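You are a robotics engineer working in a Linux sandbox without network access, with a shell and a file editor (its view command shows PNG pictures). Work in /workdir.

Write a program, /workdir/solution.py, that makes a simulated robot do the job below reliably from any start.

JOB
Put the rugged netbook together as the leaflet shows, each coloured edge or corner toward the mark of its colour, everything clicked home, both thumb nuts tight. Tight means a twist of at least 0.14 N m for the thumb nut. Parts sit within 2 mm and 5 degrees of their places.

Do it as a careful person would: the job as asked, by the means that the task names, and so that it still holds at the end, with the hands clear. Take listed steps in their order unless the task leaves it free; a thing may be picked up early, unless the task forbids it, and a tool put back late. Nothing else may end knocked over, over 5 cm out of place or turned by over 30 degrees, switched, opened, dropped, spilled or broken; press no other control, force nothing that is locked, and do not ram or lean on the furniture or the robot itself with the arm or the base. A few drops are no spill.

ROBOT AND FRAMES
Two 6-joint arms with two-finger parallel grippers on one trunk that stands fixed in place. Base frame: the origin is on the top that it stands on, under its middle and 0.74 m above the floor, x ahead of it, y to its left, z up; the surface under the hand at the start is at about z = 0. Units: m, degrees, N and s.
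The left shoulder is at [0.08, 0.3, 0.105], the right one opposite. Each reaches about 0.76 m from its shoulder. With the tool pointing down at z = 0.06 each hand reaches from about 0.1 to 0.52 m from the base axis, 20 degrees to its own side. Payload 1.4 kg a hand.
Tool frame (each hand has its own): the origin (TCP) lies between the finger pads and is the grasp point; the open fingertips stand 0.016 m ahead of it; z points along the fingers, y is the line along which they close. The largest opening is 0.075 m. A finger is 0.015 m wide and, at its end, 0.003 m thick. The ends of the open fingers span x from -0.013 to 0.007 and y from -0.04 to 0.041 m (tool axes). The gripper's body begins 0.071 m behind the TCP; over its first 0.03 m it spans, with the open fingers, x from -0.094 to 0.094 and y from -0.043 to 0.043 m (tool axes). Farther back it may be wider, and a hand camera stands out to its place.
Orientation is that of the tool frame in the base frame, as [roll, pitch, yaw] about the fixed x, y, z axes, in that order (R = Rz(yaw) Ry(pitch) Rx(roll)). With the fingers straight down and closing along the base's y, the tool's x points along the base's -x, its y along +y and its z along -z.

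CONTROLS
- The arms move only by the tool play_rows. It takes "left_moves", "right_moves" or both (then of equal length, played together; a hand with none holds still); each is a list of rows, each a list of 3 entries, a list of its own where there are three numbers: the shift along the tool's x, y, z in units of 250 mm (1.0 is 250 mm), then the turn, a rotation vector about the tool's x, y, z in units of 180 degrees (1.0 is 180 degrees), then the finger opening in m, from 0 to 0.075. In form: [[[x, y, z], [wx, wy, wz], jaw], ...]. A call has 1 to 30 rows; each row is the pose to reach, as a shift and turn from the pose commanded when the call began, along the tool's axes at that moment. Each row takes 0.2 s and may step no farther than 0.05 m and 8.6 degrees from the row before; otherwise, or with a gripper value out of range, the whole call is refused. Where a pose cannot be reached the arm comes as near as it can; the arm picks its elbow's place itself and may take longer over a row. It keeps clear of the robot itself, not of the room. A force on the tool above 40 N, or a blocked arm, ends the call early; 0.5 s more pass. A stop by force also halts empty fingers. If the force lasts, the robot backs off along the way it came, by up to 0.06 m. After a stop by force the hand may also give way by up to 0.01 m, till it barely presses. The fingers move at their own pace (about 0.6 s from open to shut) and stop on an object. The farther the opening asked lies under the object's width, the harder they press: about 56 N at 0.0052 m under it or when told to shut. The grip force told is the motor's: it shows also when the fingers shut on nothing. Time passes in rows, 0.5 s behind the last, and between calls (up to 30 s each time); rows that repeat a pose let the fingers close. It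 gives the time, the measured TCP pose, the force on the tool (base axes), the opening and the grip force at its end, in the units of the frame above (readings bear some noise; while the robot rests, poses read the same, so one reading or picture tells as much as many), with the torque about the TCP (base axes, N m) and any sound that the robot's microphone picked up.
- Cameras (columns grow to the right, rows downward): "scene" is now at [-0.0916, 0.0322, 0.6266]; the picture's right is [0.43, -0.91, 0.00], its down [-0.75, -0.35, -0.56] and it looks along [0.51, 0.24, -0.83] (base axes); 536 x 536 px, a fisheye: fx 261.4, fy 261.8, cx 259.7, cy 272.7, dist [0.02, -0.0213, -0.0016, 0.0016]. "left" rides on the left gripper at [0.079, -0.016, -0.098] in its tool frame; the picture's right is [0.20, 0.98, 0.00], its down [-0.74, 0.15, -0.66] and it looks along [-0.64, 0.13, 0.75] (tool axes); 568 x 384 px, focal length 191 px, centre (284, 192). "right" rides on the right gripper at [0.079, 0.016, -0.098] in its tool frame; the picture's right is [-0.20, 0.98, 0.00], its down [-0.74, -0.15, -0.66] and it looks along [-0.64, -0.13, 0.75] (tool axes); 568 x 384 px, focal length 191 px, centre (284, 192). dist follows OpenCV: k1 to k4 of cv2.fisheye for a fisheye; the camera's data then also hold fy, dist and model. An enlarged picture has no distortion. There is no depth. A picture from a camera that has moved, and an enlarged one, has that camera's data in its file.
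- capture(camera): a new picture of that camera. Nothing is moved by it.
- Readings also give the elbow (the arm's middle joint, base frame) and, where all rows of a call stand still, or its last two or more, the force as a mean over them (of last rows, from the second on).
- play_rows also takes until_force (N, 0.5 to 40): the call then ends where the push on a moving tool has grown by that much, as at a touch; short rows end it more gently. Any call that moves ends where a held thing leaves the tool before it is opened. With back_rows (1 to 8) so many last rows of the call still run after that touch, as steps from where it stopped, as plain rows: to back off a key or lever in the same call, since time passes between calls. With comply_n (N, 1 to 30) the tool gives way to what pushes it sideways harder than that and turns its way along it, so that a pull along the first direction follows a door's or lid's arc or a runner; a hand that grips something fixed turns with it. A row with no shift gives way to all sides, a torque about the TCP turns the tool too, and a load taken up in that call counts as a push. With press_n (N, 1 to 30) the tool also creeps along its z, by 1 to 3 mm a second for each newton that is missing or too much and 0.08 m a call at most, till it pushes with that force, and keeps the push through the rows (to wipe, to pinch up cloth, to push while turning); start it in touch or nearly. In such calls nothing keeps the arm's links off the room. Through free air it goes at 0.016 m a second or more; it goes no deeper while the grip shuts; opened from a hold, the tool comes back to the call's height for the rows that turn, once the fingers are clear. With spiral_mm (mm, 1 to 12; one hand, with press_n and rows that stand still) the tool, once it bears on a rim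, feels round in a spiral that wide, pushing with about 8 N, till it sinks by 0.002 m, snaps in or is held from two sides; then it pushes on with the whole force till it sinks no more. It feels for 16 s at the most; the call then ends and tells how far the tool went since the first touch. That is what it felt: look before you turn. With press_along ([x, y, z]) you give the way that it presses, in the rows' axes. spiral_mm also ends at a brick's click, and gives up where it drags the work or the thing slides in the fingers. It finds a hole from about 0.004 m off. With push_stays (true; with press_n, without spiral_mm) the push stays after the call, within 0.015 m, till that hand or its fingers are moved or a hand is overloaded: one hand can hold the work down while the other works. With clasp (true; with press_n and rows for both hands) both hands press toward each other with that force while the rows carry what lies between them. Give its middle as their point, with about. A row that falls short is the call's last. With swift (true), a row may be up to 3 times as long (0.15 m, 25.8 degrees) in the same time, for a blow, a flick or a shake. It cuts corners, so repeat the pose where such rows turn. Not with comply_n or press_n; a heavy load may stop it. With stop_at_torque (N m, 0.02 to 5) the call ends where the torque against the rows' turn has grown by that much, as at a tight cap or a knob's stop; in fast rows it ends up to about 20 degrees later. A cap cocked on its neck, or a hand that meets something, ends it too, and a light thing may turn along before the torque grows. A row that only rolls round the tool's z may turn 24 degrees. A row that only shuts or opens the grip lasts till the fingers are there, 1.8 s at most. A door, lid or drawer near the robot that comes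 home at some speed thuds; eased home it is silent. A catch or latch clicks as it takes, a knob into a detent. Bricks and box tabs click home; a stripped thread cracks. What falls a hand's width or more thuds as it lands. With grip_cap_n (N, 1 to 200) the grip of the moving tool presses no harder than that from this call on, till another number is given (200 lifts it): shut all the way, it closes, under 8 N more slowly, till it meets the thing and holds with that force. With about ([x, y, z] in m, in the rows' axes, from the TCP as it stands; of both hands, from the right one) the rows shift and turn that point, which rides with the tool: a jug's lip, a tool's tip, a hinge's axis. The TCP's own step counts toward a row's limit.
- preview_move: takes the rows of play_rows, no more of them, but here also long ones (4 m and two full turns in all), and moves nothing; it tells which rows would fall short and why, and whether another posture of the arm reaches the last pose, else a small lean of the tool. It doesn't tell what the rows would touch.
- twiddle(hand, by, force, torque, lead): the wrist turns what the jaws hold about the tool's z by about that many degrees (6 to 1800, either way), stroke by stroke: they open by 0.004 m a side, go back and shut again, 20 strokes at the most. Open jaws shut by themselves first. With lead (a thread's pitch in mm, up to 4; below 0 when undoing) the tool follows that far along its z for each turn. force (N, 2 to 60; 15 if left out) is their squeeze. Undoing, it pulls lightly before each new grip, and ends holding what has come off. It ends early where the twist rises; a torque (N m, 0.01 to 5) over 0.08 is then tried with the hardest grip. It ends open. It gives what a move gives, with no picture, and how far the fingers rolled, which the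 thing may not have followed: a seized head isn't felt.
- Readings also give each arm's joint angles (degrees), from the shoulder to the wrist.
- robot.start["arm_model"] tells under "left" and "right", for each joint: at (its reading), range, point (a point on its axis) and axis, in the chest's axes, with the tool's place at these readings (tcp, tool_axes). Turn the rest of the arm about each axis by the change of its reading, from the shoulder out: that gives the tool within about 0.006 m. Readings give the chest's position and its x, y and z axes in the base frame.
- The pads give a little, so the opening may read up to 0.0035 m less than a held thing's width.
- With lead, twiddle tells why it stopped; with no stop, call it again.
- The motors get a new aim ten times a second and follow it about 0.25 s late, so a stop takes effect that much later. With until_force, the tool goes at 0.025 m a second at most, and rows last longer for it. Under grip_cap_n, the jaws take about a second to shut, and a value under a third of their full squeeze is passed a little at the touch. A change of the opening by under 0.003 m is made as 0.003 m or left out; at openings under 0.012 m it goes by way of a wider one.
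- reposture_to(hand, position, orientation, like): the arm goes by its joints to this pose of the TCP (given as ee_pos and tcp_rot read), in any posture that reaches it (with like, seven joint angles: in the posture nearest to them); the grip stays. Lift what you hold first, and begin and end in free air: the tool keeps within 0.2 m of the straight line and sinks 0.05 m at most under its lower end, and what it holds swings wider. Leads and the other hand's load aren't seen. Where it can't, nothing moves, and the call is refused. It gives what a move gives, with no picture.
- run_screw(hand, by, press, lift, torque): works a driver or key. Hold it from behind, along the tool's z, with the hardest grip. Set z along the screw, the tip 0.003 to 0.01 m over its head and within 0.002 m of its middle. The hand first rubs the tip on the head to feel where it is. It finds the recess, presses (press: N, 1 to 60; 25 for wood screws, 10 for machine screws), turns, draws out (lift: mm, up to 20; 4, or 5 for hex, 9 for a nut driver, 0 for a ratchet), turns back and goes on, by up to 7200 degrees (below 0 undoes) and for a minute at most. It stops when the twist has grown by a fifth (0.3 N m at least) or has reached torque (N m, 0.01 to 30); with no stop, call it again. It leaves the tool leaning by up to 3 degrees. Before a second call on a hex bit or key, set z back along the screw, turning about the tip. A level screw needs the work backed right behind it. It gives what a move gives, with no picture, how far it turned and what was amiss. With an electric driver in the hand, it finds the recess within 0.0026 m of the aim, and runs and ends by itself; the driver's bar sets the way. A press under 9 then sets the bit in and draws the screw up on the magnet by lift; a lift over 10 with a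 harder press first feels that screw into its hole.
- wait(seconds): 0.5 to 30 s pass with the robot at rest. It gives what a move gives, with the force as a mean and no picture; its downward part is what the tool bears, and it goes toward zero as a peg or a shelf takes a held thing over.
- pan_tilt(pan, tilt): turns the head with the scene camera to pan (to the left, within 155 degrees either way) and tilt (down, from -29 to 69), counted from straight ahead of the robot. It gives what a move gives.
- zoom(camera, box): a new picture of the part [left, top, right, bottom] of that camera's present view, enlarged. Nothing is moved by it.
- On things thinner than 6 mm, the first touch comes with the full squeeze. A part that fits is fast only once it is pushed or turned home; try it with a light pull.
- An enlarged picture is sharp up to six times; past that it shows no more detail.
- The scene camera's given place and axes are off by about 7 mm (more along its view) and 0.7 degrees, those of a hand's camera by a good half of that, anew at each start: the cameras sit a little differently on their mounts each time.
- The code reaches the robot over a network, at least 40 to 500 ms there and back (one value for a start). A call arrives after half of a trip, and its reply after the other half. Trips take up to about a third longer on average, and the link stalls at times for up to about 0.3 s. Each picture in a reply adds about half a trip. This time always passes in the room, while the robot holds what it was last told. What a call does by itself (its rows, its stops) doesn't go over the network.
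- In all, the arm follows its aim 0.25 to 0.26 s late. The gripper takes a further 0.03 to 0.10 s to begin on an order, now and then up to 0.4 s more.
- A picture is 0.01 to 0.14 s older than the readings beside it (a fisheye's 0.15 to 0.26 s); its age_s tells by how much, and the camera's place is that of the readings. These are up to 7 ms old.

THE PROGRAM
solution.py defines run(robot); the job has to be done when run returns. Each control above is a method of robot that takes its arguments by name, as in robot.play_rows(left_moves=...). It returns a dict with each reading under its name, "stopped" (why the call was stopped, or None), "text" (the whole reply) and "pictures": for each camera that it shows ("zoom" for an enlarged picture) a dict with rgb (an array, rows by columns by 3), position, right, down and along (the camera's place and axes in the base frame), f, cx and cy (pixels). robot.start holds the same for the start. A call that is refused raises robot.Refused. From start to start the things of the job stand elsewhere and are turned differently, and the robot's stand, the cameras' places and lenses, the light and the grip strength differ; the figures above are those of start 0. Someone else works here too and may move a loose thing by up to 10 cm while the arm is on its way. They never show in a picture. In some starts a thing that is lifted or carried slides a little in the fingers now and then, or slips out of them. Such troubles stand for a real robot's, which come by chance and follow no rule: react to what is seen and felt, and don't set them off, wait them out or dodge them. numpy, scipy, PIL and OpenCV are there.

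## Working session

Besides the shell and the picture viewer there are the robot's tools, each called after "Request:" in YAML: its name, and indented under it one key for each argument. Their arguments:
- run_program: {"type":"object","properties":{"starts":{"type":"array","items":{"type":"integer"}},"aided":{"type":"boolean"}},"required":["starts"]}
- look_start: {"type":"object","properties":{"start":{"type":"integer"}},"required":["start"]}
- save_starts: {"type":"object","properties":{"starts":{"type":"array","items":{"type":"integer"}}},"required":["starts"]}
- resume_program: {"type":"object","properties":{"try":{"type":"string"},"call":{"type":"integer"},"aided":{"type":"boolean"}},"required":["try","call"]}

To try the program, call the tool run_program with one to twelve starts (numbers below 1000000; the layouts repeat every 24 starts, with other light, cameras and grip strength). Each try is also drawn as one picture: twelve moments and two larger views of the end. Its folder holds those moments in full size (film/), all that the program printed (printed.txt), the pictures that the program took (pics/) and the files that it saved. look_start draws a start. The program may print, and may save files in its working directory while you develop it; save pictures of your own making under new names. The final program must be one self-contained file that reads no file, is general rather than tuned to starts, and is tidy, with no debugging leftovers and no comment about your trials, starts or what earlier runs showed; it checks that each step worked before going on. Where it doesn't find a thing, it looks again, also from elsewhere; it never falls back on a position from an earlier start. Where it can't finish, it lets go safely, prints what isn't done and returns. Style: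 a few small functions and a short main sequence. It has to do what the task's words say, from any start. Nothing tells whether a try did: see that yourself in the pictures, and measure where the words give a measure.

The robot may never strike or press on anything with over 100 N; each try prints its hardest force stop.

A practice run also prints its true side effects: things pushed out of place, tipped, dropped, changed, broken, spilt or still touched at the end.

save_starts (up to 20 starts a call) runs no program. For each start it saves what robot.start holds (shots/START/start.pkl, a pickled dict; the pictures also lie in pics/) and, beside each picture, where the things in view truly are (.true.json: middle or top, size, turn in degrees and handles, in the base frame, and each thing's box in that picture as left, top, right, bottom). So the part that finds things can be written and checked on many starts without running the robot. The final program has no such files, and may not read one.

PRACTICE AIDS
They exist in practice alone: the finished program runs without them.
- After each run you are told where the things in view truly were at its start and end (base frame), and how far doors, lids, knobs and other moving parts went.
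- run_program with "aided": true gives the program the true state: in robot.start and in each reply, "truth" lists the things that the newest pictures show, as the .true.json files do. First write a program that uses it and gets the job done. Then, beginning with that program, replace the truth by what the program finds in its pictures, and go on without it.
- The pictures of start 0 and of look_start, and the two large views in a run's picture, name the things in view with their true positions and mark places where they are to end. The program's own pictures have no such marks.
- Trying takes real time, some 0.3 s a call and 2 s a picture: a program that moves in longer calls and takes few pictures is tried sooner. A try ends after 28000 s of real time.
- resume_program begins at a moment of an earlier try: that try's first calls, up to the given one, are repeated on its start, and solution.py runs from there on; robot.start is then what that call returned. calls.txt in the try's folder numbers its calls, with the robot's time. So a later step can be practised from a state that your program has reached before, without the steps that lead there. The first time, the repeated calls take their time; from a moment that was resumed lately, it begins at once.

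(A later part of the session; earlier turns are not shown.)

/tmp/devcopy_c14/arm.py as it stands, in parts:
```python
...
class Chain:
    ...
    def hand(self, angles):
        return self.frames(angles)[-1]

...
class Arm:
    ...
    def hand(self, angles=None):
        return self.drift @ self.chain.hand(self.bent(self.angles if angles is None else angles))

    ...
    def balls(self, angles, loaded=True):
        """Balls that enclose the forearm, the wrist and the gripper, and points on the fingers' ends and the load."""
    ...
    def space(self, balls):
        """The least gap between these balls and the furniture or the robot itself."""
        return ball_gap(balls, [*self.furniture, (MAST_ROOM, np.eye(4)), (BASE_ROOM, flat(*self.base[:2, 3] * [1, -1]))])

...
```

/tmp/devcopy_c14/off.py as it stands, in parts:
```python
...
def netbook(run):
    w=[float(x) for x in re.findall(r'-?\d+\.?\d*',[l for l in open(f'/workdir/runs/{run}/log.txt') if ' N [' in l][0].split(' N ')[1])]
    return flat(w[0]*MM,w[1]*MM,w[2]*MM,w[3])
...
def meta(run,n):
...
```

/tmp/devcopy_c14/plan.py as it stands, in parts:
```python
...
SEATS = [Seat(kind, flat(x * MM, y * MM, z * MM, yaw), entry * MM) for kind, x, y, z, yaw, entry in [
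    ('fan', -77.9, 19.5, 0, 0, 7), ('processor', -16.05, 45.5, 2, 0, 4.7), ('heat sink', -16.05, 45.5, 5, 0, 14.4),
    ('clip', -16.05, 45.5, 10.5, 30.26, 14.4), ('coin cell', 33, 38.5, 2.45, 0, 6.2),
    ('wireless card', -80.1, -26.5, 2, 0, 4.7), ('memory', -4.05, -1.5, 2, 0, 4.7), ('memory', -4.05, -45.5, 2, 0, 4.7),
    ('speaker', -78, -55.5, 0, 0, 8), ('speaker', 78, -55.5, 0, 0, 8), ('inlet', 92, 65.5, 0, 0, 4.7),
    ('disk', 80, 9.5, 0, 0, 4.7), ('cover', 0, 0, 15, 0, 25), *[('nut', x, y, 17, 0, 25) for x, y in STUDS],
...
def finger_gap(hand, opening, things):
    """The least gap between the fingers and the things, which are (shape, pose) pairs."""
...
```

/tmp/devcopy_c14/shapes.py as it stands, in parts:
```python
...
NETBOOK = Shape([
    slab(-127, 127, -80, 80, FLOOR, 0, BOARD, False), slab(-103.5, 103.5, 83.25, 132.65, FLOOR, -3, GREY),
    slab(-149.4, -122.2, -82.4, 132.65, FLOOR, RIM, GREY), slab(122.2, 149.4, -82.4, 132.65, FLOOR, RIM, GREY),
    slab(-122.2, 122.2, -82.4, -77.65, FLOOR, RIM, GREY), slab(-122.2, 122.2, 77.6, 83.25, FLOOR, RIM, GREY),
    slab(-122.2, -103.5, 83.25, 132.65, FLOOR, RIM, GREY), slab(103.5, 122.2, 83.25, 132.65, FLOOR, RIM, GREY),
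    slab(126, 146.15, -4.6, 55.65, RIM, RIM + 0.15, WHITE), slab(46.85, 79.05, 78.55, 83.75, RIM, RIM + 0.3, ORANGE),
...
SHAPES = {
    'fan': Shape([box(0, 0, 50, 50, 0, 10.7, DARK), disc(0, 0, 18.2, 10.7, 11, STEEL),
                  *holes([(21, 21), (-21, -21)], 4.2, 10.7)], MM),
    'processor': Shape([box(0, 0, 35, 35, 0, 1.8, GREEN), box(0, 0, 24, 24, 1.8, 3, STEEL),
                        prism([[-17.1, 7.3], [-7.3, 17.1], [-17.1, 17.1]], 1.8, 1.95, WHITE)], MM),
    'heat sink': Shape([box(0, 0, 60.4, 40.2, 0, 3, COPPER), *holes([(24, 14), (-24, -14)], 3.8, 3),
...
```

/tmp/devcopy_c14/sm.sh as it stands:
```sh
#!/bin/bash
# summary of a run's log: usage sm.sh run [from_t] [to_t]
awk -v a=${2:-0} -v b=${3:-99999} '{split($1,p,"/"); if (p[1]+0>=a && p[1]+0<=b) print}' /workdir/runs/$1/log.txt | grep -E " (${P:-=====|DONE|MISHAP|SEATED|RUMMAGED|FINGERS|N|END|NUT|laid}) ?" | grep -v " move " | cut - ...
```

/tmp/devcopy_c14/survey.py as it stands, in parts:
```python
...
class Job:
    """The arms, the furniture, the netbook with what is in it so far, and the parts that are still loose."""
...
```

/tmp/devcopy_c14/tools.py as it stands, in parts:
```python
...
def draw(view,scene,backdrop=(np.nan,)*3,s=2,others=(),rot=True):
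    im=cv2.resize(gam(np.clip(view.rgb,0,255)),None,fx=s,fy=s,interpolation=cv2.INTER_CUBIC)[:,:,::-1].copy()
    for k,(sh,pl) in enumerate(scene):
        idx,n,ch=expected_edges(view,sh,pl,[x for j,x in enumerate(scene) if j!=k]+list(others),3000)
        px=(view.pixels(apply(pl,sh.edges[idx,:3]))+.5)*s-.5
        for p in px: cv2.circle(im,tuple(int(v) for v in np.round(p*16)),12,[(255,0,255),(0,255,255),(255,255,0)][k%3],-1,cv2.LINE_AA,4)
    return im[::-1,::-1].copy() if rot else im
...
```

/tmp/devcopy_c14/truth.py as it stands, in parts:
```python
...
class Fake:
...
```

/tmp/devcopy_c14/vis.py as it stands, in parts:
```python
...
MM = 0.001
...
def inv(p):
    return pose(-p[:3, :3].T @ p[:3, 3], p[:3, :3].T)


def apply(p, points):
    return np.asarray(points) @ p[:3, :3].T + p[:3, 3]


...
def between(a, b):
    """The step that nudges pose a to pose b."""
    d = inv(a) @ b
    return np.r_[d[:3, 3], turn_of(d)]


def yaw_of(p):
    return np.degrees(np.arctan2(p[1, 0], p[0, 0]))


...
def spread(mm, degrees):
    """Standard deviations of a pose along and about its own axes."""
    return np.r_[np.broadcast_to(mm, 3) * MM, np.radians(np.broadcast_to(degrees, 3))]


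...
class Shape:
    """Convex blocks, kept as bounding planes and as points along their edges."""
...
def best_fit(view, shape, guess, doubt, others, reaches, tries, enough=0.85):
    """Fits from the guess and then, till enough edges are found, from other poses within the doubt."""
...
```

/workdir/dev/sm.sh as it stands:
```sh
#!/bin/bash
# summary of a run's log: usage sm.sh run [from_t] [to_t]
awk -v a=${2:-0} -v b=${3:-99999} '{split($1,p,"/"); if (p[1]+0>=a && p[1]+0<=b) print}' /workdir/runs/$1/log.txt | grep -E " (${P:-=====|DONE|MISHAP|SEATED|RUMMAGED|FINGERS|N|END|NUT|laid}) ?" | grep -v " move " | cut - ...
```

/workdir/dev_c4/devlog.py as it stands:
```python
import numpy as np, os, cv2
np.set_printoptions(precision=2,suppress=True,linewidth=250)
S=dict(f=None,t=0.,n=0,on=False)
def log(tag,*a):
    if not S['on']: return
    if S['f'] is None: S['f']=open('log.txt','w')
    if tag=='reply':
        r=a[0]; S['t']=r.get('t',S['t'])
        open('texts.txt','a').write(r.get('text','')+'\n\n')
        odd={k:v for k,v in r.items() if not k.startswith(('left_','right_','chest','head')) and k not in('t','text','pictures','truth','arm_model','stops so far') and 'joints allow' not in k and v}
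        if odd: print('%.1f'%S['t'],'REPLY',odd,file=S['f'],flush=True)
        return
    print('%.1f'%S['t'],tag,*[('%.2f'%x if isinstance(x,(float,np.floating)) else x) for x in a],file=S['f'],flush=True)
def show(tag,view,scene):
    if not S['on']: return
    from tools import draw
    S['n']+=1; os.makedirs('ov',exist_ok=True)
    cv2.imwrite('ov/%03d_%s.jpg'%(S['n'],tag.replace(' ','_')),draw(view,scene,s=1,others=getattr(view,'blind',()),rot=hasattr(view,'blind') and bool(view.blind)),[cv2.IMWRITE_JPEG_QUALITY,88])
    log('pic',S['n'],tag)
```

```bash
cd /workdir/dev && cat > t_reg2.py <<'E'
from off import *
ims=[]
for run,n in [('029_start21',84),('029_start21',162)]:
    v,m=meta(run,n); print(m.keys(), len(m['scene']))
    k={84:9,162:19}[n]
    built=NETBOOK
    for seat in SEATS[:k]:
        built=Shape(built.blocks+[(apply(seat.place,lo),apply(seat.place,up),*r) for lo,up,*r in SHAPES[seat.kind].blocks],2*MM)
    guess=inv(v.place)@netbook(run)
    t=time.time()
    for d,re_,tries in ((5,(7,4,1.5,1),0),(5,(7,4,1.5,1),8),(8,(10,7,4,1.5,1),0),(8,(10,7,4,1.5,1),8),(10,(12,8,5,3,1.5,1),0),(10,(12,8,5,3,1.5,1),10)):
        t=time.time(); p,s,_=best_fit(v,built,guess,spread(d,d/6),v.blind,re_,tries,.7); print(n,d,tries,round(s,2),between(guess,p)*U,round(time.time()-t,1))
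    ims.append(draw(v,[(built,p)],s=1,rot=True))
cv2.imwrite('/workdir/tmp/m0.png',np.hstack(ims))
E
python3 t_reg2.py; for s in 20 21 22 23; do grep " register " ../runs/029_start$s/log.txt | awk '{print $3}' | sort -n | awk '{a[NR]=$1} END{print NR,a[1],a[2],a[3],a[int(NR/10)],a[int(NR/2)]}'; done
```

```text
dict_keys(['n', 't', 'tag', 'f', 'centre', 'told', 'place', 'truth', 'scene', 'blind']) 1
84 5 0 0.26 [ 0.19  2.9  -0.68  0.35 -0.21  0.  ] 0.8
84 5 8 0.85 [-4.85  3.69  5.62  0.72  0.62 -0.43] 4.2
84 8 0 0.74 [-1.88  3.37  5.96  0.71  0.9  -0.17] 0.8
84 8 8 0.74 [-1.88  3.37  5.96  0.71  0.9  -0.17] 0.8
84 10 0 0.85 [-4.94  3.77  5.57  0.78  0.64 -0.47] 0.9
84 10 10 0.85 [-4.94  3.77  5.57  0.78  0.64 -0.47] 0.9
dict_keys(['n', 't', 'tag', 'f', 'centre', 'told', 'place', 'truth', 'scene', 'blind']) 1
162 5 0 0.34 [-3.42 -0.14 -3.69 -0.42 -0.48  0.18] 0.9
162 5 8 0.52 [-5.46 -6.08 -4.11 -0.2  -0.47 -0.42] 8.1
162 8 0 0.92 [-11.02  -8.77  -3.66  -0.33  -0.63  -3.51] 0.9
162 8 8 0.92 [-11.02  -8.77  -3.66  -0.33  -0.63  -3.51] 0.8
162 10 0 0.91 [-11.01  -8.82  -3.61  -0.33  -0.68  -3.55] 1.0
162 10 10 0.91 [-11.01  -8.82  -3.61  -0.33  -0.68  -3.55] 1.0
110 0.00 0.26 0.29 0.68 0.83
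124 0.27 0.34 0.56 0.74 0.85
143 0.58 0.60 0.67 0.73 0.83
110 0.48 0.52 0.53 0.75 0.86
```

```bash
cd /workdir/dev && grep -n "heard" ../runs/029_start20/log.txt | cut -c1-120 | tail -22; echo; grep -n "heard" ../runs/029_start21/log.txt | cut -c1-120 | tail -14; cat devlog.py
```

```text
649:703.3 REPLY {'heard': 'snap'}
744:788.3 REPLY {'heard': 'snap'}
805:852.5 REPLY {'heard': 'snap'}
872:923.1 REPLY {'heard': 'snap'}
930:984.8 REPLY {'heard': 'snap'}
2112:3058.0 REPLY {'heard': 'snap'}
2176:3114.8 REPLY {'heard': 'snap'}
2222:3169.7 REPLY {'heard': 'snap'}
2288:3288.0 REPLY {'heard': 'snap'}
2336:3336.5 REPLY {'heard': 'pop'}
2473:3505.2 REPLY {'heard': 'snap'}
2529:3567.7 REPLY {'heard': 'snap'}
2531:3569.3 REPLY {'heard': 'pop'}
2569:3620.0 REPLY {'heard': 'snap'}

497:518.5 REPLY {'heard': 'snap'}
645:731.2 REPLY {'heard': 'snap'}
844:998.9 REPLY {'heard': 'snap'}
904:1056.2 REPLY {'heard': 'snap'}
1172:1321.0 REPLY {'heard': 'snap'}
2383:3039.2 REPLY {'heard': 'snap'}
2461:3135.8 REPLY {'heard': 'snap'}
2552:3228.2 REPLY {'heard': 'snap'}
2554:3229.4 REPLY {'heard': 'pop'}
2567:3241.9 REPLY {'heard': 'snap'}
2638:3307.2 REPLY {'heard': 'snap'}
2756:3511.8 REPLY {'heard': 'snap'}
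import numpy as np, os, cv2, time
T0=time.time()
np.set_printoptions(precision=2,suppress=True,linewidth=250)
S=dict(f=None,t=0.,n=0,on=False)
def log(tag,*a):
    if not S['on']: return
    if S['f'] is None: S['f']=open('log.txt','w')
    if tag=='views':
        import pickle; pickle.dump([(v.rgb.astype(np.uint8),v.f,v.centre,v.told,v.place) for v in a[0]],open('views.pkl','wb')); return
    if tag=='truth':
        S['truth']=a[0].get('truth'); return
    if tag=='TRUE':
        T=S.get('truth')
        if not T: return
        import truth as tr
        from vis import between
        T=T['things'] if isinstance(T,dict) else T
        if not S.get('shown'): S['shown']=1; print('TRUTH',T,file=S['f'],flush=True)
        kind,place=a; c=[t for t in T if tr.NAMES.get(t['name'])==kind]
        if c:
            t=min(c,key=lambda t:np.linalg.norm(np.array(t['centre'])-place[:3,3]))
            print('%.0f'%S['t'],'TRUE',kind,(np.array(t['centre'])*1e3).round(1),t['yaw'],'tilt',t['tilt'],t['foot_top_z'],'mine',(place[:3,3]*1e3).round(1),file=S['f'],flush=True)
        return
    if tag=='reply':
        r=a[0]; S['t']=r.get('t',S['t'])
        open('texts.txt','a').write(r.get('text','')+'\n\n')
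        odd={k:v for k,v in r.items() if not k.startswith(('left_','right_','chest','head')) and k not in('t','text','pictures','truth','arm_model','stops so far') and 'joints allow' not in k and v}
        if odd: print('%.1f'%S['t'],'REPLY',odd,file=S['f'],flush=True)
        return
    print('%.0f/%.0f'%(S['t'],time.time()-T0),tag,*[('%.2f'%x if isinstance(x,(float,np.floating)) else x) for x in a],file=S['f'],flush=True)
def show(tag,view,scene):
    if not S['on']: return
    from tools import draw
    S['n']+=1; os.makedirs('ov',exist_ok=True)
    cv2.imwrite('ov/%03d_%s.jpg'%(S['n'],tag.replace(' ','_')),draw(view,scene,s=1,others=getattr(view,'blind',()),rot=hasattr(view,'blind') and bool(view.blind)),[cv2.IMWRITE_JPEG_QUALITY,88])
    import pickle, shapes
    names={id(v):k for k,v in shapes.SHAPES.items()}
    pickle.dump(dict(n=S['n'],t=S['t'],tag=tag,f=view.f,centre=view.centre,told=view.told,place=view.place,truth=S.get('truth'),scene=[(names.get(id(s),len(s.blocks)),p) for s,p in scene],blind=[(s.corners[:,1].max(),p) for s,p in view.blind]),open('meta.pkl','ab'))
    log('pic',S['n'],tag)
U=[1e3,1e3,1e3,57.3,57.3,57.3]
```

```bash
cd /workdir/dev && sed -n 2544,2570p ../runs/029_start21/log.txt | cut -c1-190; echo; sed -n 2522,2534p ../runs/029_start20/log.txt | cut -c1-190; echo; P="register|=====|DONE|netbook|pressed|MISHAP" W=120 ./sm.sh 029_start21 3230 3530
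```

```text
3221/6325 move left 0 [-19.05, 24.27, 76.71, -101.45, 0.9, 95.02] [0.0, 1.75, 0.0, 0.0, 0.0, 0.0] [0.02, -0.01, -0.01, 0.06, -0.05, 0.06] [0.0, 1.0, 0.0, 0.0, 0.0, 0.0] [0.41, 1.26, 0.93, 0.
3225/6334 touch -0.83 depth 3.10
3225/6336 register 0.88 [ 0.92 -0.79  0.2  -0.   -0.04 -0.05]
3225/6336 regauge 0.83 [-0.05  0.01  0.16  0.   -0.29 -0.  ]
3225/6336 pic 152 held
3225/6336 misfit [ 1.35  0.05 -0.66  0.45 -0.86  0.06]
3225/6336 SEATED 1 1.35 -0.66 3.10
3227/6341 pressed 10.00 [0.81, -0.1, 11.16] False [407.75 145.09  37.54]
3228.2 REPLY {'heard': 'snap'}
3228/6345 pressed 15.00 [-3.46, 1.33, 16.23] True [407.49 145.53  36.54]
3229.4 REPLY {'heard': 'pop'}
3233/6354 move left 0 [-18.83, 24.02, 72.5, -96.65, 0.91, 94.93] [0.0, -0.81, -4.07, 4.87, 0.0, 0.0] [0.03, 0.07, -0.37, -0.12, -0.07, -0.04] [0.0, -1.0, -1.0, 1.0, 0.0, 0.0] [0.41, 1.26, 0.
3233/6355 push left 1.47 30.99 165.00
3233/6356 register 0.77 [-1.52  0.28  0.49 -0.02 -0.07 -0.02]
3233/6356 inspect foot 0.86 [ 0.35 -0.36 -0.1  -0.03 -0.65 -0.  ]
3233/6357 pic 153 inspect
3233/6357 misfit [ -0.25   0.44   0.4    0.94  -0.17 165.01]
3233/6357 CHECK foot 0.50 0.40 0.66 True
3236/6358 align 0 [ 1.65 -1.05 -0.   -0.84 -2.36 -0.28] above 9.42
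3237/6359 move left 1 [-18.84, 22.19, 75.7, -99.89, 0.98, 94.73] [0.0, -1.82, 2.88, -3.35, 0.0, -0.22] [-0.01, -0.2, 0.19, -0.36, 0.04, 0.12] [0.0, -1.0, 1.0, -1.0, 0.0, -1.0] [0.41, 1.26, 0
3237/6359 align 1 [ 0.63 -0.63 -0.   -0.14 -0.27  0.07] above 7.89
3239/6362 move left 0 [-18.84, 23.97, 75.5, -99.53, 0.93, 94.61] [0.0, 1.57, 0.0, 0.0, 0.0, 0.0] [0.11, 0.49, -0.02, -0.0, -0.01, -0.03] [0.0, 1.0, 0.0, 0.0, 0.0, 0.0] [0.41, 1.29, 0.96, 0.8
3240/6365 pressed 10.00 [-1.59, 0.36, 11.0] False [405.76 144.77  50.86]
3241.9 REPLY {'heard': 'snap'}
3242/6368 pressed 15.00 [-3.35, 1.09, 16.3] True [405.34 145.32  49.07]
3243/6371 PUSHED 0.97 [ 0.82  0.75  0.08  0.34 -0.06 -0.05] True
3245/6373 move left 0 [-18.78, 23.32, 73.21, -96.87, 0.93, 94.57] [0.0, -0.37, -2.21, 2.57, 0.0, 0.0] [0.01, -0.02, -0.03, -0.26, 0.02, -0.01] [0.0, -1.0, -1.0, 1.0, 0.0, 0.0] [0.41, 1.29, 0

3564/6792 touch -0.02 depth 3.10
3564/6793 register 0.70 [-0.44 -0.98 -1.05  0.12  0.14 -0.1 ]
3564/6793 regauge 0.97 [ 0.3   0.03  0.14  0.   -0.62  0.  ]
3564/6793 pic 162 held
3564/6793 misfit [ 1.03  0.13  0.95 -0.33 -0.75  0.03]
3564/6793 SEATED 0 1.04 0.95 3.10
3566/6799 pressed 10.00 [-3.71, 1.96, 12.22] False [486.3  117.19  42.09]
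3567.7 REPLY {'heard': 'snap'}
3568/6804 pressed 15.00 [-3.39, 1.81, 17.84] True [484.31 117.79  39.95]
3569.3 REPLY {'heard': 'pop'}
3573/6814 move left 0 [-23.34, 23.81, 74.99, -130.26, 1.19, -1.16] [0.0, -0.87, -3.54, 4.38, 0.0, 0.0] [-0.07, 0.16, -0.58, 0.3, 0.04, 0.06] [0.0, -1.0, -1.0, 1.0, 0.0, 0.0] [0.43, 1.25, 0.9
3573/6814 push left 2.67 25.52 -60.00
3573/6814 route 14.18 22

3233/6356 register 0.77 [-1.52  0.28  0.49 -0.02 -0.07 -0.02]
3240/6365 pressed 10.00 [-1.59, 0.36, 11.0] False [405.76 144.77  50.86]
3242/6368 pressed 15.00 [-3.35, 1.09, 16.3] True [405.34 145.32  49.07]
3246/6375 DONE foot 2
3246/6376 ===== foot left 18.00 strain 1.73 2.74 lean 0.00
3285/6416 register 0.97 [ 0.41  3.44  1.97 -0.73 -0.23  0.63]
3298/6435 register 0.83 [ 0.51 -0.2   0.26 -0.   -0.04 -0.05]
3305/6446 register 0.78 [-0.37  0.62 -0.6   0.02  0.03  0.  ]
3307/6450 pressed 10.00 [-1.32, 3.95, 9.61] True [ 223.43 -131.93   38.12]
3312/6465 DONE foot 1
3312/6466 ===== foot left 18.00 strain 4.54 2.43 lean 15.00
3380/6569 ===== foot right 18.00 strain 1.56 2.06 lean 5.00
3415/6599 register 0.34 [-3.75 -0.34 -3.53 -0.45 -0.49  0.1 ]
3415/6599 MISHAP the netbook isn't seen where it stood
3450/6639 netbook [-11.44  -6.08   0.     0.     0.    -3.39]
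3450/6640 ===== foot right 18.00 strain 2.41 5.37 lean 0.00
3488/6670 register 0.93 [-0.31 -0.05 -0.84 -0.12  0.33 -0.07]
3491/6674 register 0.81 [-0.88 -0.29 -0.25 -0.02 -0.03  0.03]
3500/6689 register 0.73 [-0.87 -0.66  0.6   0.05  0.02 -0.03]
3502/6693 pressed 10.00 [-4.53, -1.9, 11.38] False [ 395.44 -126.03   38.07]
3504/6696 pressed 15.00 [-3.29, -1.68, 16.36] False [ 395.19 -126.25   37.15]
3505/6700 pressed 20.00 [-2.37, -1.05, 21.39] False [ 395.06 -126.58   36.62]
3506/6703 pressed 25.00 [-2.69, -0.88, 24.8] False [ 393.05 -127.28   31.75]
3508/6707 pressed 30.00 [-3.59, -1.05, 31.65] False [ 392.23 -127.69   30.66]
3509/6710 pressed 31.90 [-3.94, -1.31, 33.51] False [ 392.19 -127.72   30.42]
3514/6720 DONE foot 0
```

```bash
cd /workdir/dev && awk '{split($1,p,"/"); if (p[1]+0>=3305 && p[1]+0<=3416) print}' ../runs/029_start21/log.txt | grep -v "align\|pic\|trim" | cut -c1-135 | head -70; cat tx.py
```

```text
3305/6444 move left 0 [-74.7, 43.71, 43.58, -87.85, -0.56, -104.29] [0.0, 0.84, 0.0, 0.0, 0.0, 0.0] [0.03, -0.23, -0.06, 0.02, -0.08, -
3305/6444 touch -0.52 depth 3.10
3305/6446 register 0.78 [-0.37  0.62 -0.6   0.02  0.03  0.  ]
3305/6446 regauge 0.89 [ 0.04 -0.09  0.21  0.01  0.43  0.  ]
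3305/6446 misfit [-1.45 -0.68  0.08  0.25  0.9   0.05]
3305/6446 SEATED 0 1.60 0.08 3.10
3307.2 REPLY {'heard': 'snap'}
3307/6450 pressed 10.00 [-1.32, 3.95, 9.61] True [ 223.43 -131.93   38.12]
3312/6465 move left 0 [-74.86, 44.98, 37.87, -84.28, -0.98, -104.42] [0.0, 0.51, -5.52, 4.98, 0.0, 0.0] [0.06, -1.27, -2.31, 2.32, -0.0
3312/6465 DONE foot 1
3312/6465 direct foot 24 46 12.94
3312/6466 ===== foot left 18.00 strain 4.54 2.43 lean 15.00
3312/6466 route 41.48 43
3337/6495 move left 1 [14.64, 58.46, 23.13, -86.29, -13.05, 106.38] [89.56, 12.21, -17.05, 0.32, -12.08, 210.76] [-0.1, -1.14, 0.63, -0
3337/6496 search foot 0.03 0.93
3337/6496 locate foot 0.99 [-3.4   6.5  -3.85  0.01 -0.28 -0.  ] [581.51 353.02  -3.85]
3340/6497 move left 1 [13.98, 55.47, 31.88, -92.07, -12.73, 107.13] [-0.77, -3.23, 7.62, -5.37, 0.19, 0.85] [-0.09, -0.66, 0.52, -0.23,
3340/6498 locate foot 0.96 [-0.99  0.1   0.01  0.12 -0.23  0.  ] [581.92 352.12  -3.85]
3341/6499 move left 1 [13.8, 55.71, 32.49, -92.82, -12.53, 107.3] [-0.24, 0.0, 0.25, -0.64, 0.29, 0.14] [-0.22, -0.47, 0.07, -0.02, 0.1
3343/6500 move left 1 [13.8, 53.86, 36.74, -97.16, -12.53, 107.29] [-0.22, -2.32, 4.32, -4.35, 0.1, 0.0] [-0.07, 0.11, -0.28, 0.16, -0.
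3345/6502 move left 0 [13.87, 55.56, 37.02, -97.32, -12.36, 107.26] [0.0, 1.81, 0.0, 0.0, 0.0, 0.0] [-0.13, 0.12, -0.17, 0.06, 0.12, 0.
3346/6503 move left 1 [14.0, 55.44, 37.61, -97.72, -12.47, 107.22] [0.0, 0.0, 0.41, -0.34, 0.0, 0.0] [-0.05, 0.01, 0.05, -0.1, -0.07, -
3348/6504 gripped [ 3.09 -0.4   0.5  -0.16 -0.11  0.18] 13.90 18.00 55.20
3350/6507 move left 0 [14.11, 55.34, 33.19, -93.17, -12.41, 107.19] [0.0, -0.14, -4.27, 4.39, 0.0, 0.0] [-0.03, -0.08, 0.08, -0.32, -0.
3350/6507 route 47.03 24
3361/6521 move left 1 [-54.68, 14.2, 100.59, -106.1, -10.37, 53.62] [-68.81, -41.22, 67.47, -13.25, 2.03, -53.57] [-0.06, 0.17, -0.45, 
3362/6523 move left 1 [-54.62, 13.09, 102.35, -109.23, -10.37, 53.59] [0.0, -0.94, 1.31, -3.04, -0.34, 0.0] [-0.07, -0.17, -0.33, -0.34
3364/6527 move left 1 [-54.55, 13.26, 102.68, -109.58, -10.54, 53.46] [0.0, 0.0, 0.0, -0.7, -0.19, -0.19] [-0.02, -0.01, 0.01, -0.58, -
3365/6531 move left 1 [-54.53, 13.27, 102.67, -109.57, -10.58, 53.46] [0.0, 0.0, 0.0, -0.57, -0.14, 0.0] [-0.02, 0.02, -0.02, -0.44, -0
3367/6536 move left 1 [-54.51, 13.24, 102.68, -109.59, -10.62, 53.46] [0.0, 0.0, 0.0, -0.46, -0.2, 0.0] [0.02, -0.03, 0.04, -0.46, -0.2
3369/6541 move left 0 [-54.53, 15.91, 102.64, -109.13, -10.43, 53.49] [0.0, 2.64, 0.0, 0.0, 0.0, 0.0] [-0.04, 1.76, 0.11, -0.46, 1.22, 
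3376/6562 laid [-6.31 -1.17  6.11 -0.73  1.61  0.14]
3380/6567 move left 0 [-54.4, 13.21, 98.95, -101.69, -12.23, 53.39] [0.0, -1.9, -2.79, 4.69, 0.0, 0.0] [-0.07, -0.22, -0.38, -0.19, -0.
3380/6569 direct foot 54 48 3.62
3380/6569 ===== foot right 18.00 strain 1.56 2.06 lean 5.00
3380/6569 route 51.75 18
3388/6573 move left 1 [-10.0, 11.57, 80.09, -91.67, 0.08, 0.0] [44.33, -1.87, -19.24, 9.83, 12.24, -53.33] [-0.17, 0.39, 0.14, -0.32, -
3391/6575 move left 0 [0.0, -40.0, 85.0, -135.0, 0.0, 0.0] [9.83, -51.19, 5.04, -43.65, -0.4, 0.37] [-1.57, 1.54, -0.51, -0.63, 1.47, 0
3392/6577 route 48.61 19
3398/6580 move right 1 [76.7, 27.51, 71.7, -103.65, -2.63, 0.53] [67.13, 16.46, -10.14, -9.66, -3.43, 0.7] [-0.23, -0.14, -0.26, 0.1, 0
3398/6581 search foot 0.03 0.96
3398/6581 locate foot 0.97 [ 5.61  0.27  4.08  0.04 -0.27  0.  ] [146.53  64.28   3.76]
3401/6582 move right 1 [76.8, 29.08, 72.62, -106.44, -2.65, 0.52] [-0.19, 1.76, 0.12, -2.38, 0.11, -0.35] [0.01, -0.29, -0.07, 0.04, -0
3402/6584 move right 1 [76.78, 27.65, 75.19, -109.79, -2.56, 0.52] [0.0, -1.73, 2.51, -3.31, 0.0, 0.0] [0.06, -0.26, 0.13, -0.19, -0.03
3405/6585 move right 0 [76.72, 29.88, 75.07, -109.6, -2.53, 0.57] [0.0, 1.97, 0.0, 0.0, 0.0, 0.0] [-0.1, 0.04, 0.01, -0.08, 0.02, -0.0]
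3406/6586 move right 1 [76.83, 29.84, 75.44, -109.89, -2.55, 0.57] [0.0, 0.0, 0.39, -0.38, 0.0, 0.0] [-0.06, 0.09, -0.04, 0.16, 0.0, 0.
3407/6587 gripped [ 0.01  1.26  0.13 -0.04 -0.18  0.17] 14.10 18.00 54.50
3410/6590 move right 0 [76.92, 28.74, 72.29, -105.92, -2.66, 0.48] [0.0, -1.03, -3.13, 4.1, 0.0, 0.0] [0.05, -0.04, -0.47, -0.14, 0.0, 
3410/6590 route 48.64 17
3415/6597 move right 1 [26.52, 31.74, 58.77, -95.35, -2.16, 6.46] [-50.35, 2.96, -14.0, 10.42, 0.5, 5.94] [0.24, 0.11, -0.77, 0.3, 0.03
3415/6599 register 0.34 [-3.75 -0.34 -3.53 -0.45 -0.49  0.1 ]
3415/6599 MISHAP the netbook isn't seen where it stood
import re,sys
run,side,a,b=sys.argv[1],sys.argv[2],float(sys.argv[3]),float(sys.argv[4])
for t in open(f'/workdir/runs/{run}/texts.txt').read().split('\n\n'):
    m=re.search(r'\bt: ([\d.]+)',t)
    if m and a<=float(m[1])<=b and side+'_ee_pos' in t: print(m[1],*[re.search(side+'_'+k+r': (.*)',t)[1].replace(' ','') for k in('ee_pos','width','grip_force','ft_force','torque')],*re.findall('heard: (.*)',t))
```

```bash
cd /workdir/dev && cat > t_lay.py <<'E'
from off import *
job=Job(truth.Fake(1)); job.netbook=netbook('029_start21'); arm=job.arms[0]
a=np.radians([-54.53, 15.91, 102.64, -109.13, -10.43, 53.49]); h=arm.hand(a); print(h[:3,3]*1e3,yaw_of(h), job.netbook[:3,3]*1e3,yaw_of(job.netbook))
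h[:3,3]=[.1465,.0643,.0095]
print(finger_gap(h,.014,[(NETBOOK,job.netbook)])*1e3, finger_gap(h,.026,[(NETBOOK,job.netbook)])*1e3, apply(inv(job.netbook),h[:3,3])*1e3, arm.space(arm.balls(a))*1e3)
E
python3 t_lay.py; python3 tx.py 029_start21 left 3364 3381; grep -h " laid " ../runs/02[89]_start*/log.txt | cut -c1-80
```

```text
[147.68  58.8   -0.69] 0.004297092088906258 [291.68   4.64  23.5 ] -89.13000000000001
10.0 10.0 [ -61.86 -144.26  -14.  ] 40.21185624599457
3365.4 [0.1545,0.0556,0.0253] 0.0139 55.5 [1.7,-2.5,1.9] [0.06,-0.06,0.02]
3366.8 [0.1545,0.0554,0.0253] 0.0139 54.8 [1.4,-1.6,1.6] [0.03,-0.08,0.04]
3368.9 [0.1507,0.0553,0.0239] 0.0139 55.0 [-2.6,3.7,8.1] [-0.21,-0.54,0.07]
3370.2 [0.1507,0.0552,0.0239] 0.0139 54.9 [-2.4,3.0,8.4] [-0.2,-0.55,0.08]
3371.4 [0.1502,0.0552,0.024] 0.0139 54.5 [-2.6,4.6,8.8] [-0.27,-0.58,0.09]
3372.7 [0.1501,0.0553,0.0237] 0.0139 54.9 [-2.7,3.6,10.8] [-0.29,-0.69,0.07]
3373.9 [0.15,0.0553,0.0236] 0.0139 55.5 [-2.0,2.8,10.2] [-0.28,-0.67,0.06]
3375.2 [0.1492,0.0554,0.0239] 0.0139 55.3 [-3.6,2.8,11.8] [-0.31,-0.74,0.12]
3376.4 [0.1491,0.0553,0.0239] 0.0139 54.9 [-2.7,3.6,13.2] [-0.29,-0.75,0.11]
3377.7 [0.1466,0.0591,0.0255] 0.0328 0.0 [-0.7,0.4,1.8] [-0.1,-0.15,0.05]
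3379.9 [0.1453,0.0618,0.0446] 0.0328 0.0 [-0.5,0.5,-3.1] [-0.04,0.0,-0.01]
341/509 laid [ 1.91  1.29  1.37 -0.39 -0.27  0.31]
940/1446 laid [0.06 0.   0.36 0.19 0.67 0.02]
1274/1895 laid [-2.24 -0.76  2.26 -0.64  0.84  0.05]
1349/1980 laid [ 3.56  1.39 -0.05  0.14 -0.49  0.06]
2873/4843 laid [ 0.92  0.57  1.11 -0.13 -0.15 -0.39]
3167/5433 laid [-1.27  1.38  2.14 -0.33  0.27  0.14]
306/465 laid [-1.86  1.06 -2.04  0.38  0.69  0.13]
882/1337 laid [ 0.16 -0.2   0.61  0.1   0.38 -0.09]
2287/3704 laid [ 0.9   1.14  2.89 -0.25  0.12  0.14]
1180/1682 laid [-8.33  1.78 -0.86  0.3   2.62  0.49]
1386/1960 laid [ 2.23 -1.29  0.63 -0.34  0.18 -0.02]
755/1022 laid [ 0.5  -0.59 -0.16 -0.19 -0.13  0.03]
1330/1819 laid [-0.91 -0.45 -1.43 -0.34  0.99  0.09]
341/613 laid [-0.41  0.26 -0.34 -0.02  0.09  0.13]
470/889 laid [-1.45  0.01 -2.9  -0.01  0.31  0.28]
632/1180 laid [ 0.66 -0.23  1.3   0.03  0.11  0.2 ]
1170/2167 laid [-1.29  0.53  3.17 -0.13  0.28 -0.21]
1993/3716 laid [-0.5  -0.12  0.63  0.14 -0.07  0.05]
3393/6576 laid [-10.74  -4.11  36.24  -0.95   5.49  -0.71]
260/454 laid [-0.58  1.14  6.29  0.37  0.27 -0.01]
634/1174 laid [-2.74 -0.28  6.72 -0.01  0.8   0.15]
918/1623 laid [-3.66  1.87  7.41  0.43  0.16  0.03]
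1246/2357 laid [-0.1  -0.84 -1.    0.37  0.81 -0.01]
1444/2742 laid [ 9.37 -1.    1.11 -0.42 -1.65  0.46]
1651/3100 laid [-1.16 -1.49  1.36 -0.31  0.56 -0.15]
2968/5910 laid [0.36 0.19 3.06 0.01 0.75 0.22]
3376/6562 laid [-6.31 -1.17  6.11 -0.73  1.61  0.14]
3437/6623 laid [ 0.23  1.18  3.2  -0.15  0.25  0.49]
313/583 laid [ 2.8  -0.7   0.02  0.27 -0.72 -0.3 ]
427/771 laid [ 0.2   0.64  4.11 -0.17  0.34 -0.13]
569/1039 laid [ 1.06  0.09  4.29 -0.23 -0.12  0.23]
2355/4282 laid [ 0.    0.13  0.12  0.09  0.66 -0.13]
467/841 laid [ 1.9  -0.54  1.15 -0.07  0.11  0.14]
2419/4965 laid [0.68 0.04 4.11 0.17 0.17 0.14]
```

```bash
cd /workdir/dev && python3 tx.py 029_start21 left 3303 3322; sed -n '/^3312\/6465 move/p' ../runs/029_start21/log.txt; grep -A3 "3307/6450" ../runs/029_start21/log.txt | cut -c1-250
```

```text
3303.2 [0.223,-0.1407,0.0737] 0.0139 55.2 [-0.9,-1.6,0.4] [0.02,-0.01,0.02]
3305.1 [0.2228,-0.1399,0.0651] 0.0162 55.4 [-1.1,2.8,-0.2] [-0.03,0.01,0.01]
3307.2 [0.2198,-0.1392,0.0594] 0.0166 55.1 [-1.3,3.9,9.8] [-0.25,-0.04,-0.02] snap
3308.5 [0.221,-0.1396,0.0613] 0.0166 55.4 [0.3,1.3,-0.9] [-0.24,-0.07,-0.08]
3309.8 [0.2221,-0.147,0.0621] 0.0355 0.0 [-0.3,1.0,-1.4] [-0.04,-0.01,0.05]
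3312.2 [0.2217,-0.1474,0.0622] 0.0355 0.0 [-1.8,9.9,-9.1] [-0.29,-0.04,-0.01]
3320.7 [0.3543,-0.0036,0.0815] 0.0424 0.0 [-6.4,7.2,-2.9] [-0.07,0.05,-0.03]
3312/6465 move left 0 [-74.86, 44.98, 37.87, -84.28, -0.98, -104.42] [0.0, 0.51, -5.52, 4.98, 0.0, 0.0] [0.06, -1.27, -2.31, 2.32, -0.01, -0.05] [0.0, 1.0, -1.0, 1.0, 0.0, 0.0] [0.41, 1.26, 0.9, 0.8, 0.89, 0.88] [0.0, 0.0, 0.0, 0.0, 0.0, 0.0]
3307/6450 pressed 10.00 [-1.32, 3.95, 9.61] True [ 223.43 -131.93   38.12]
3312/6465 move left 0 [-74.86, 44.98, 37.87, -84.28, -0.98, -104.42] [0.0, 0.51, -5.52, 4.98, 0.0, 0.0] [0.06, -1.27, -2.31, 2.32, -0.01, -0.05] [0.0, 1.0, -1.0, 1.0, 0.0, 0.0] [0.41, 1.26, 0.9, 0.8, 0.89, 0.88] [0.0, 0.0, 0.0, 0.0, 0.0, 0.0]
3312/6465 DONE foot 1
3312/6465 direct foot 24 46 12.94
```

```bash
cd /workdir/dev && for r in 028_start10 028_start12 028_start15 028_start17 029_start20 029_start21 029_start22 029_start23; do awk '/===== foot/{f=1} f' ../runs/$r/log.txt | grep -E "SEATED|heard|CHECK|DONE|MISHAP|pressed" | awk '{if($2=="SEATED")printf "S(%s,%s) ",$4,$5; else if($2=="pressed")printf "%d ",$3; else if($2=="CHECK")printf "C(%s,%s) ",$4,$5; else if($2=="DONE")printf "| "; else if($2=="MISHAP") printf "!! "; else printf "%s ",$4}'; echo; done
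```

```text
S(0.66,-0.34) C(0.40,1.34) 10 'snap'} 15 | S(2.19,1.59) S(2.11,1.56) S(2.06,1.42) S(2.01,1.42) S(2.02,1.40) S(2.12,1.55) !! S(0.89,0.31) C(1.01,1.24) 10 'snap'} 15 | S(0.42,1.61) S(0.36,1.32) S(0.43,1.25) S(0.22,1.51) S(0.32,1.47) S(0.26,1.58) !! S(0.33,-0.54) C(0.51,1.97) 10 'snap'} 15 | S(1.92,0.75) C(0.87,0.79) 10 'snap'} 15 | 
S(0.31,0.75) C(0.02,1.26) 10 15 'snap'} 20 | !! S(1.12,1.06) C(0.86,0.90) 10 'snap'} 15 | S(0.46,-0.35) C(0.24,0.42) 10 'snap'} 15 | S(0.81,1.32) S(0.60,1.36) S(0.41,1.06) C(0.27,1.04) 10 'snap'} 15 | 
S(0.84,-0.86) C(0.35,0.64) 10 'snap'} 15 | S(0.20,0.02) C(0.51,1.10) 10 C(0.34,1.28) 10 'snap'} 15 | S(0.44,-0.73) C(0.89,0.96) 10 'snap'} 15 | S(0.46,-0.87) C(0.50,0.30) 10 'snap'} 15 | 
S(0.56,0.08) C(0.43,1.31) 10 15 20 25 'snap'} 30 | S(0.53,0.71) C(0.55,2.31) 10 'snap'} 15 | S(1.09,0.12) C(0.42,0.58) 10 'snap'} 15 | !! !! !! !! !! !! !! !! 
S(0.52,0.48) 10 'snap'} 15 | S(0.55,0.31) 10 'snap'} 15 | S(0.65,1.34) 10 15 20 25 30 35 'snap'} !! 'pop'} !! S(0.79,0.05) 10 15 20 25 30 34 C(1.43,0.72) 10 'snap'} 15 | S(1.04,0.95) 10 'snap'} 15 'pop'} C(0.24,0.71) 10 15 20 25 25 C(1.40,0.05) 10 15 20 25 'snap'} 25 | 
S(1.23,-0.80) 10 15 20 25 30 35 C(0.88,0.72) 10 'snap'} 15 | S(1.77,1.89) 10 15 20 25 30 31 S(1.35,-0.66) 10 'snap'} 15 'pop'} C(0.50,0.40) 10 'snap'} 15 | S(1.60,0.08) 'snap'} 10 | !! S(1.34,-1.36) 10 15 20 25 30 31 'snap'} | 
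S(0.53,-0.08) 10 'snap'} 15 | S(0.38,0.52) 10 'snap'} 15 | S(1.20,0.62) 10 15 20 25 30 35 S(1.09,0.41) 10 15 20 25 30 35 C(0.19,0.27) 10 'snap'} 15 | S(0.21,1.21) 10 'snap'} 15 | 
S(0.17,-0.01) 10 'snap'} 15 | S(0.80,1.39) 10 'snap'} 15 | S(1.54,0.76) 10 'snap'} 15 | S(1.04,0.76) 10 'snap'} 15 | 
```

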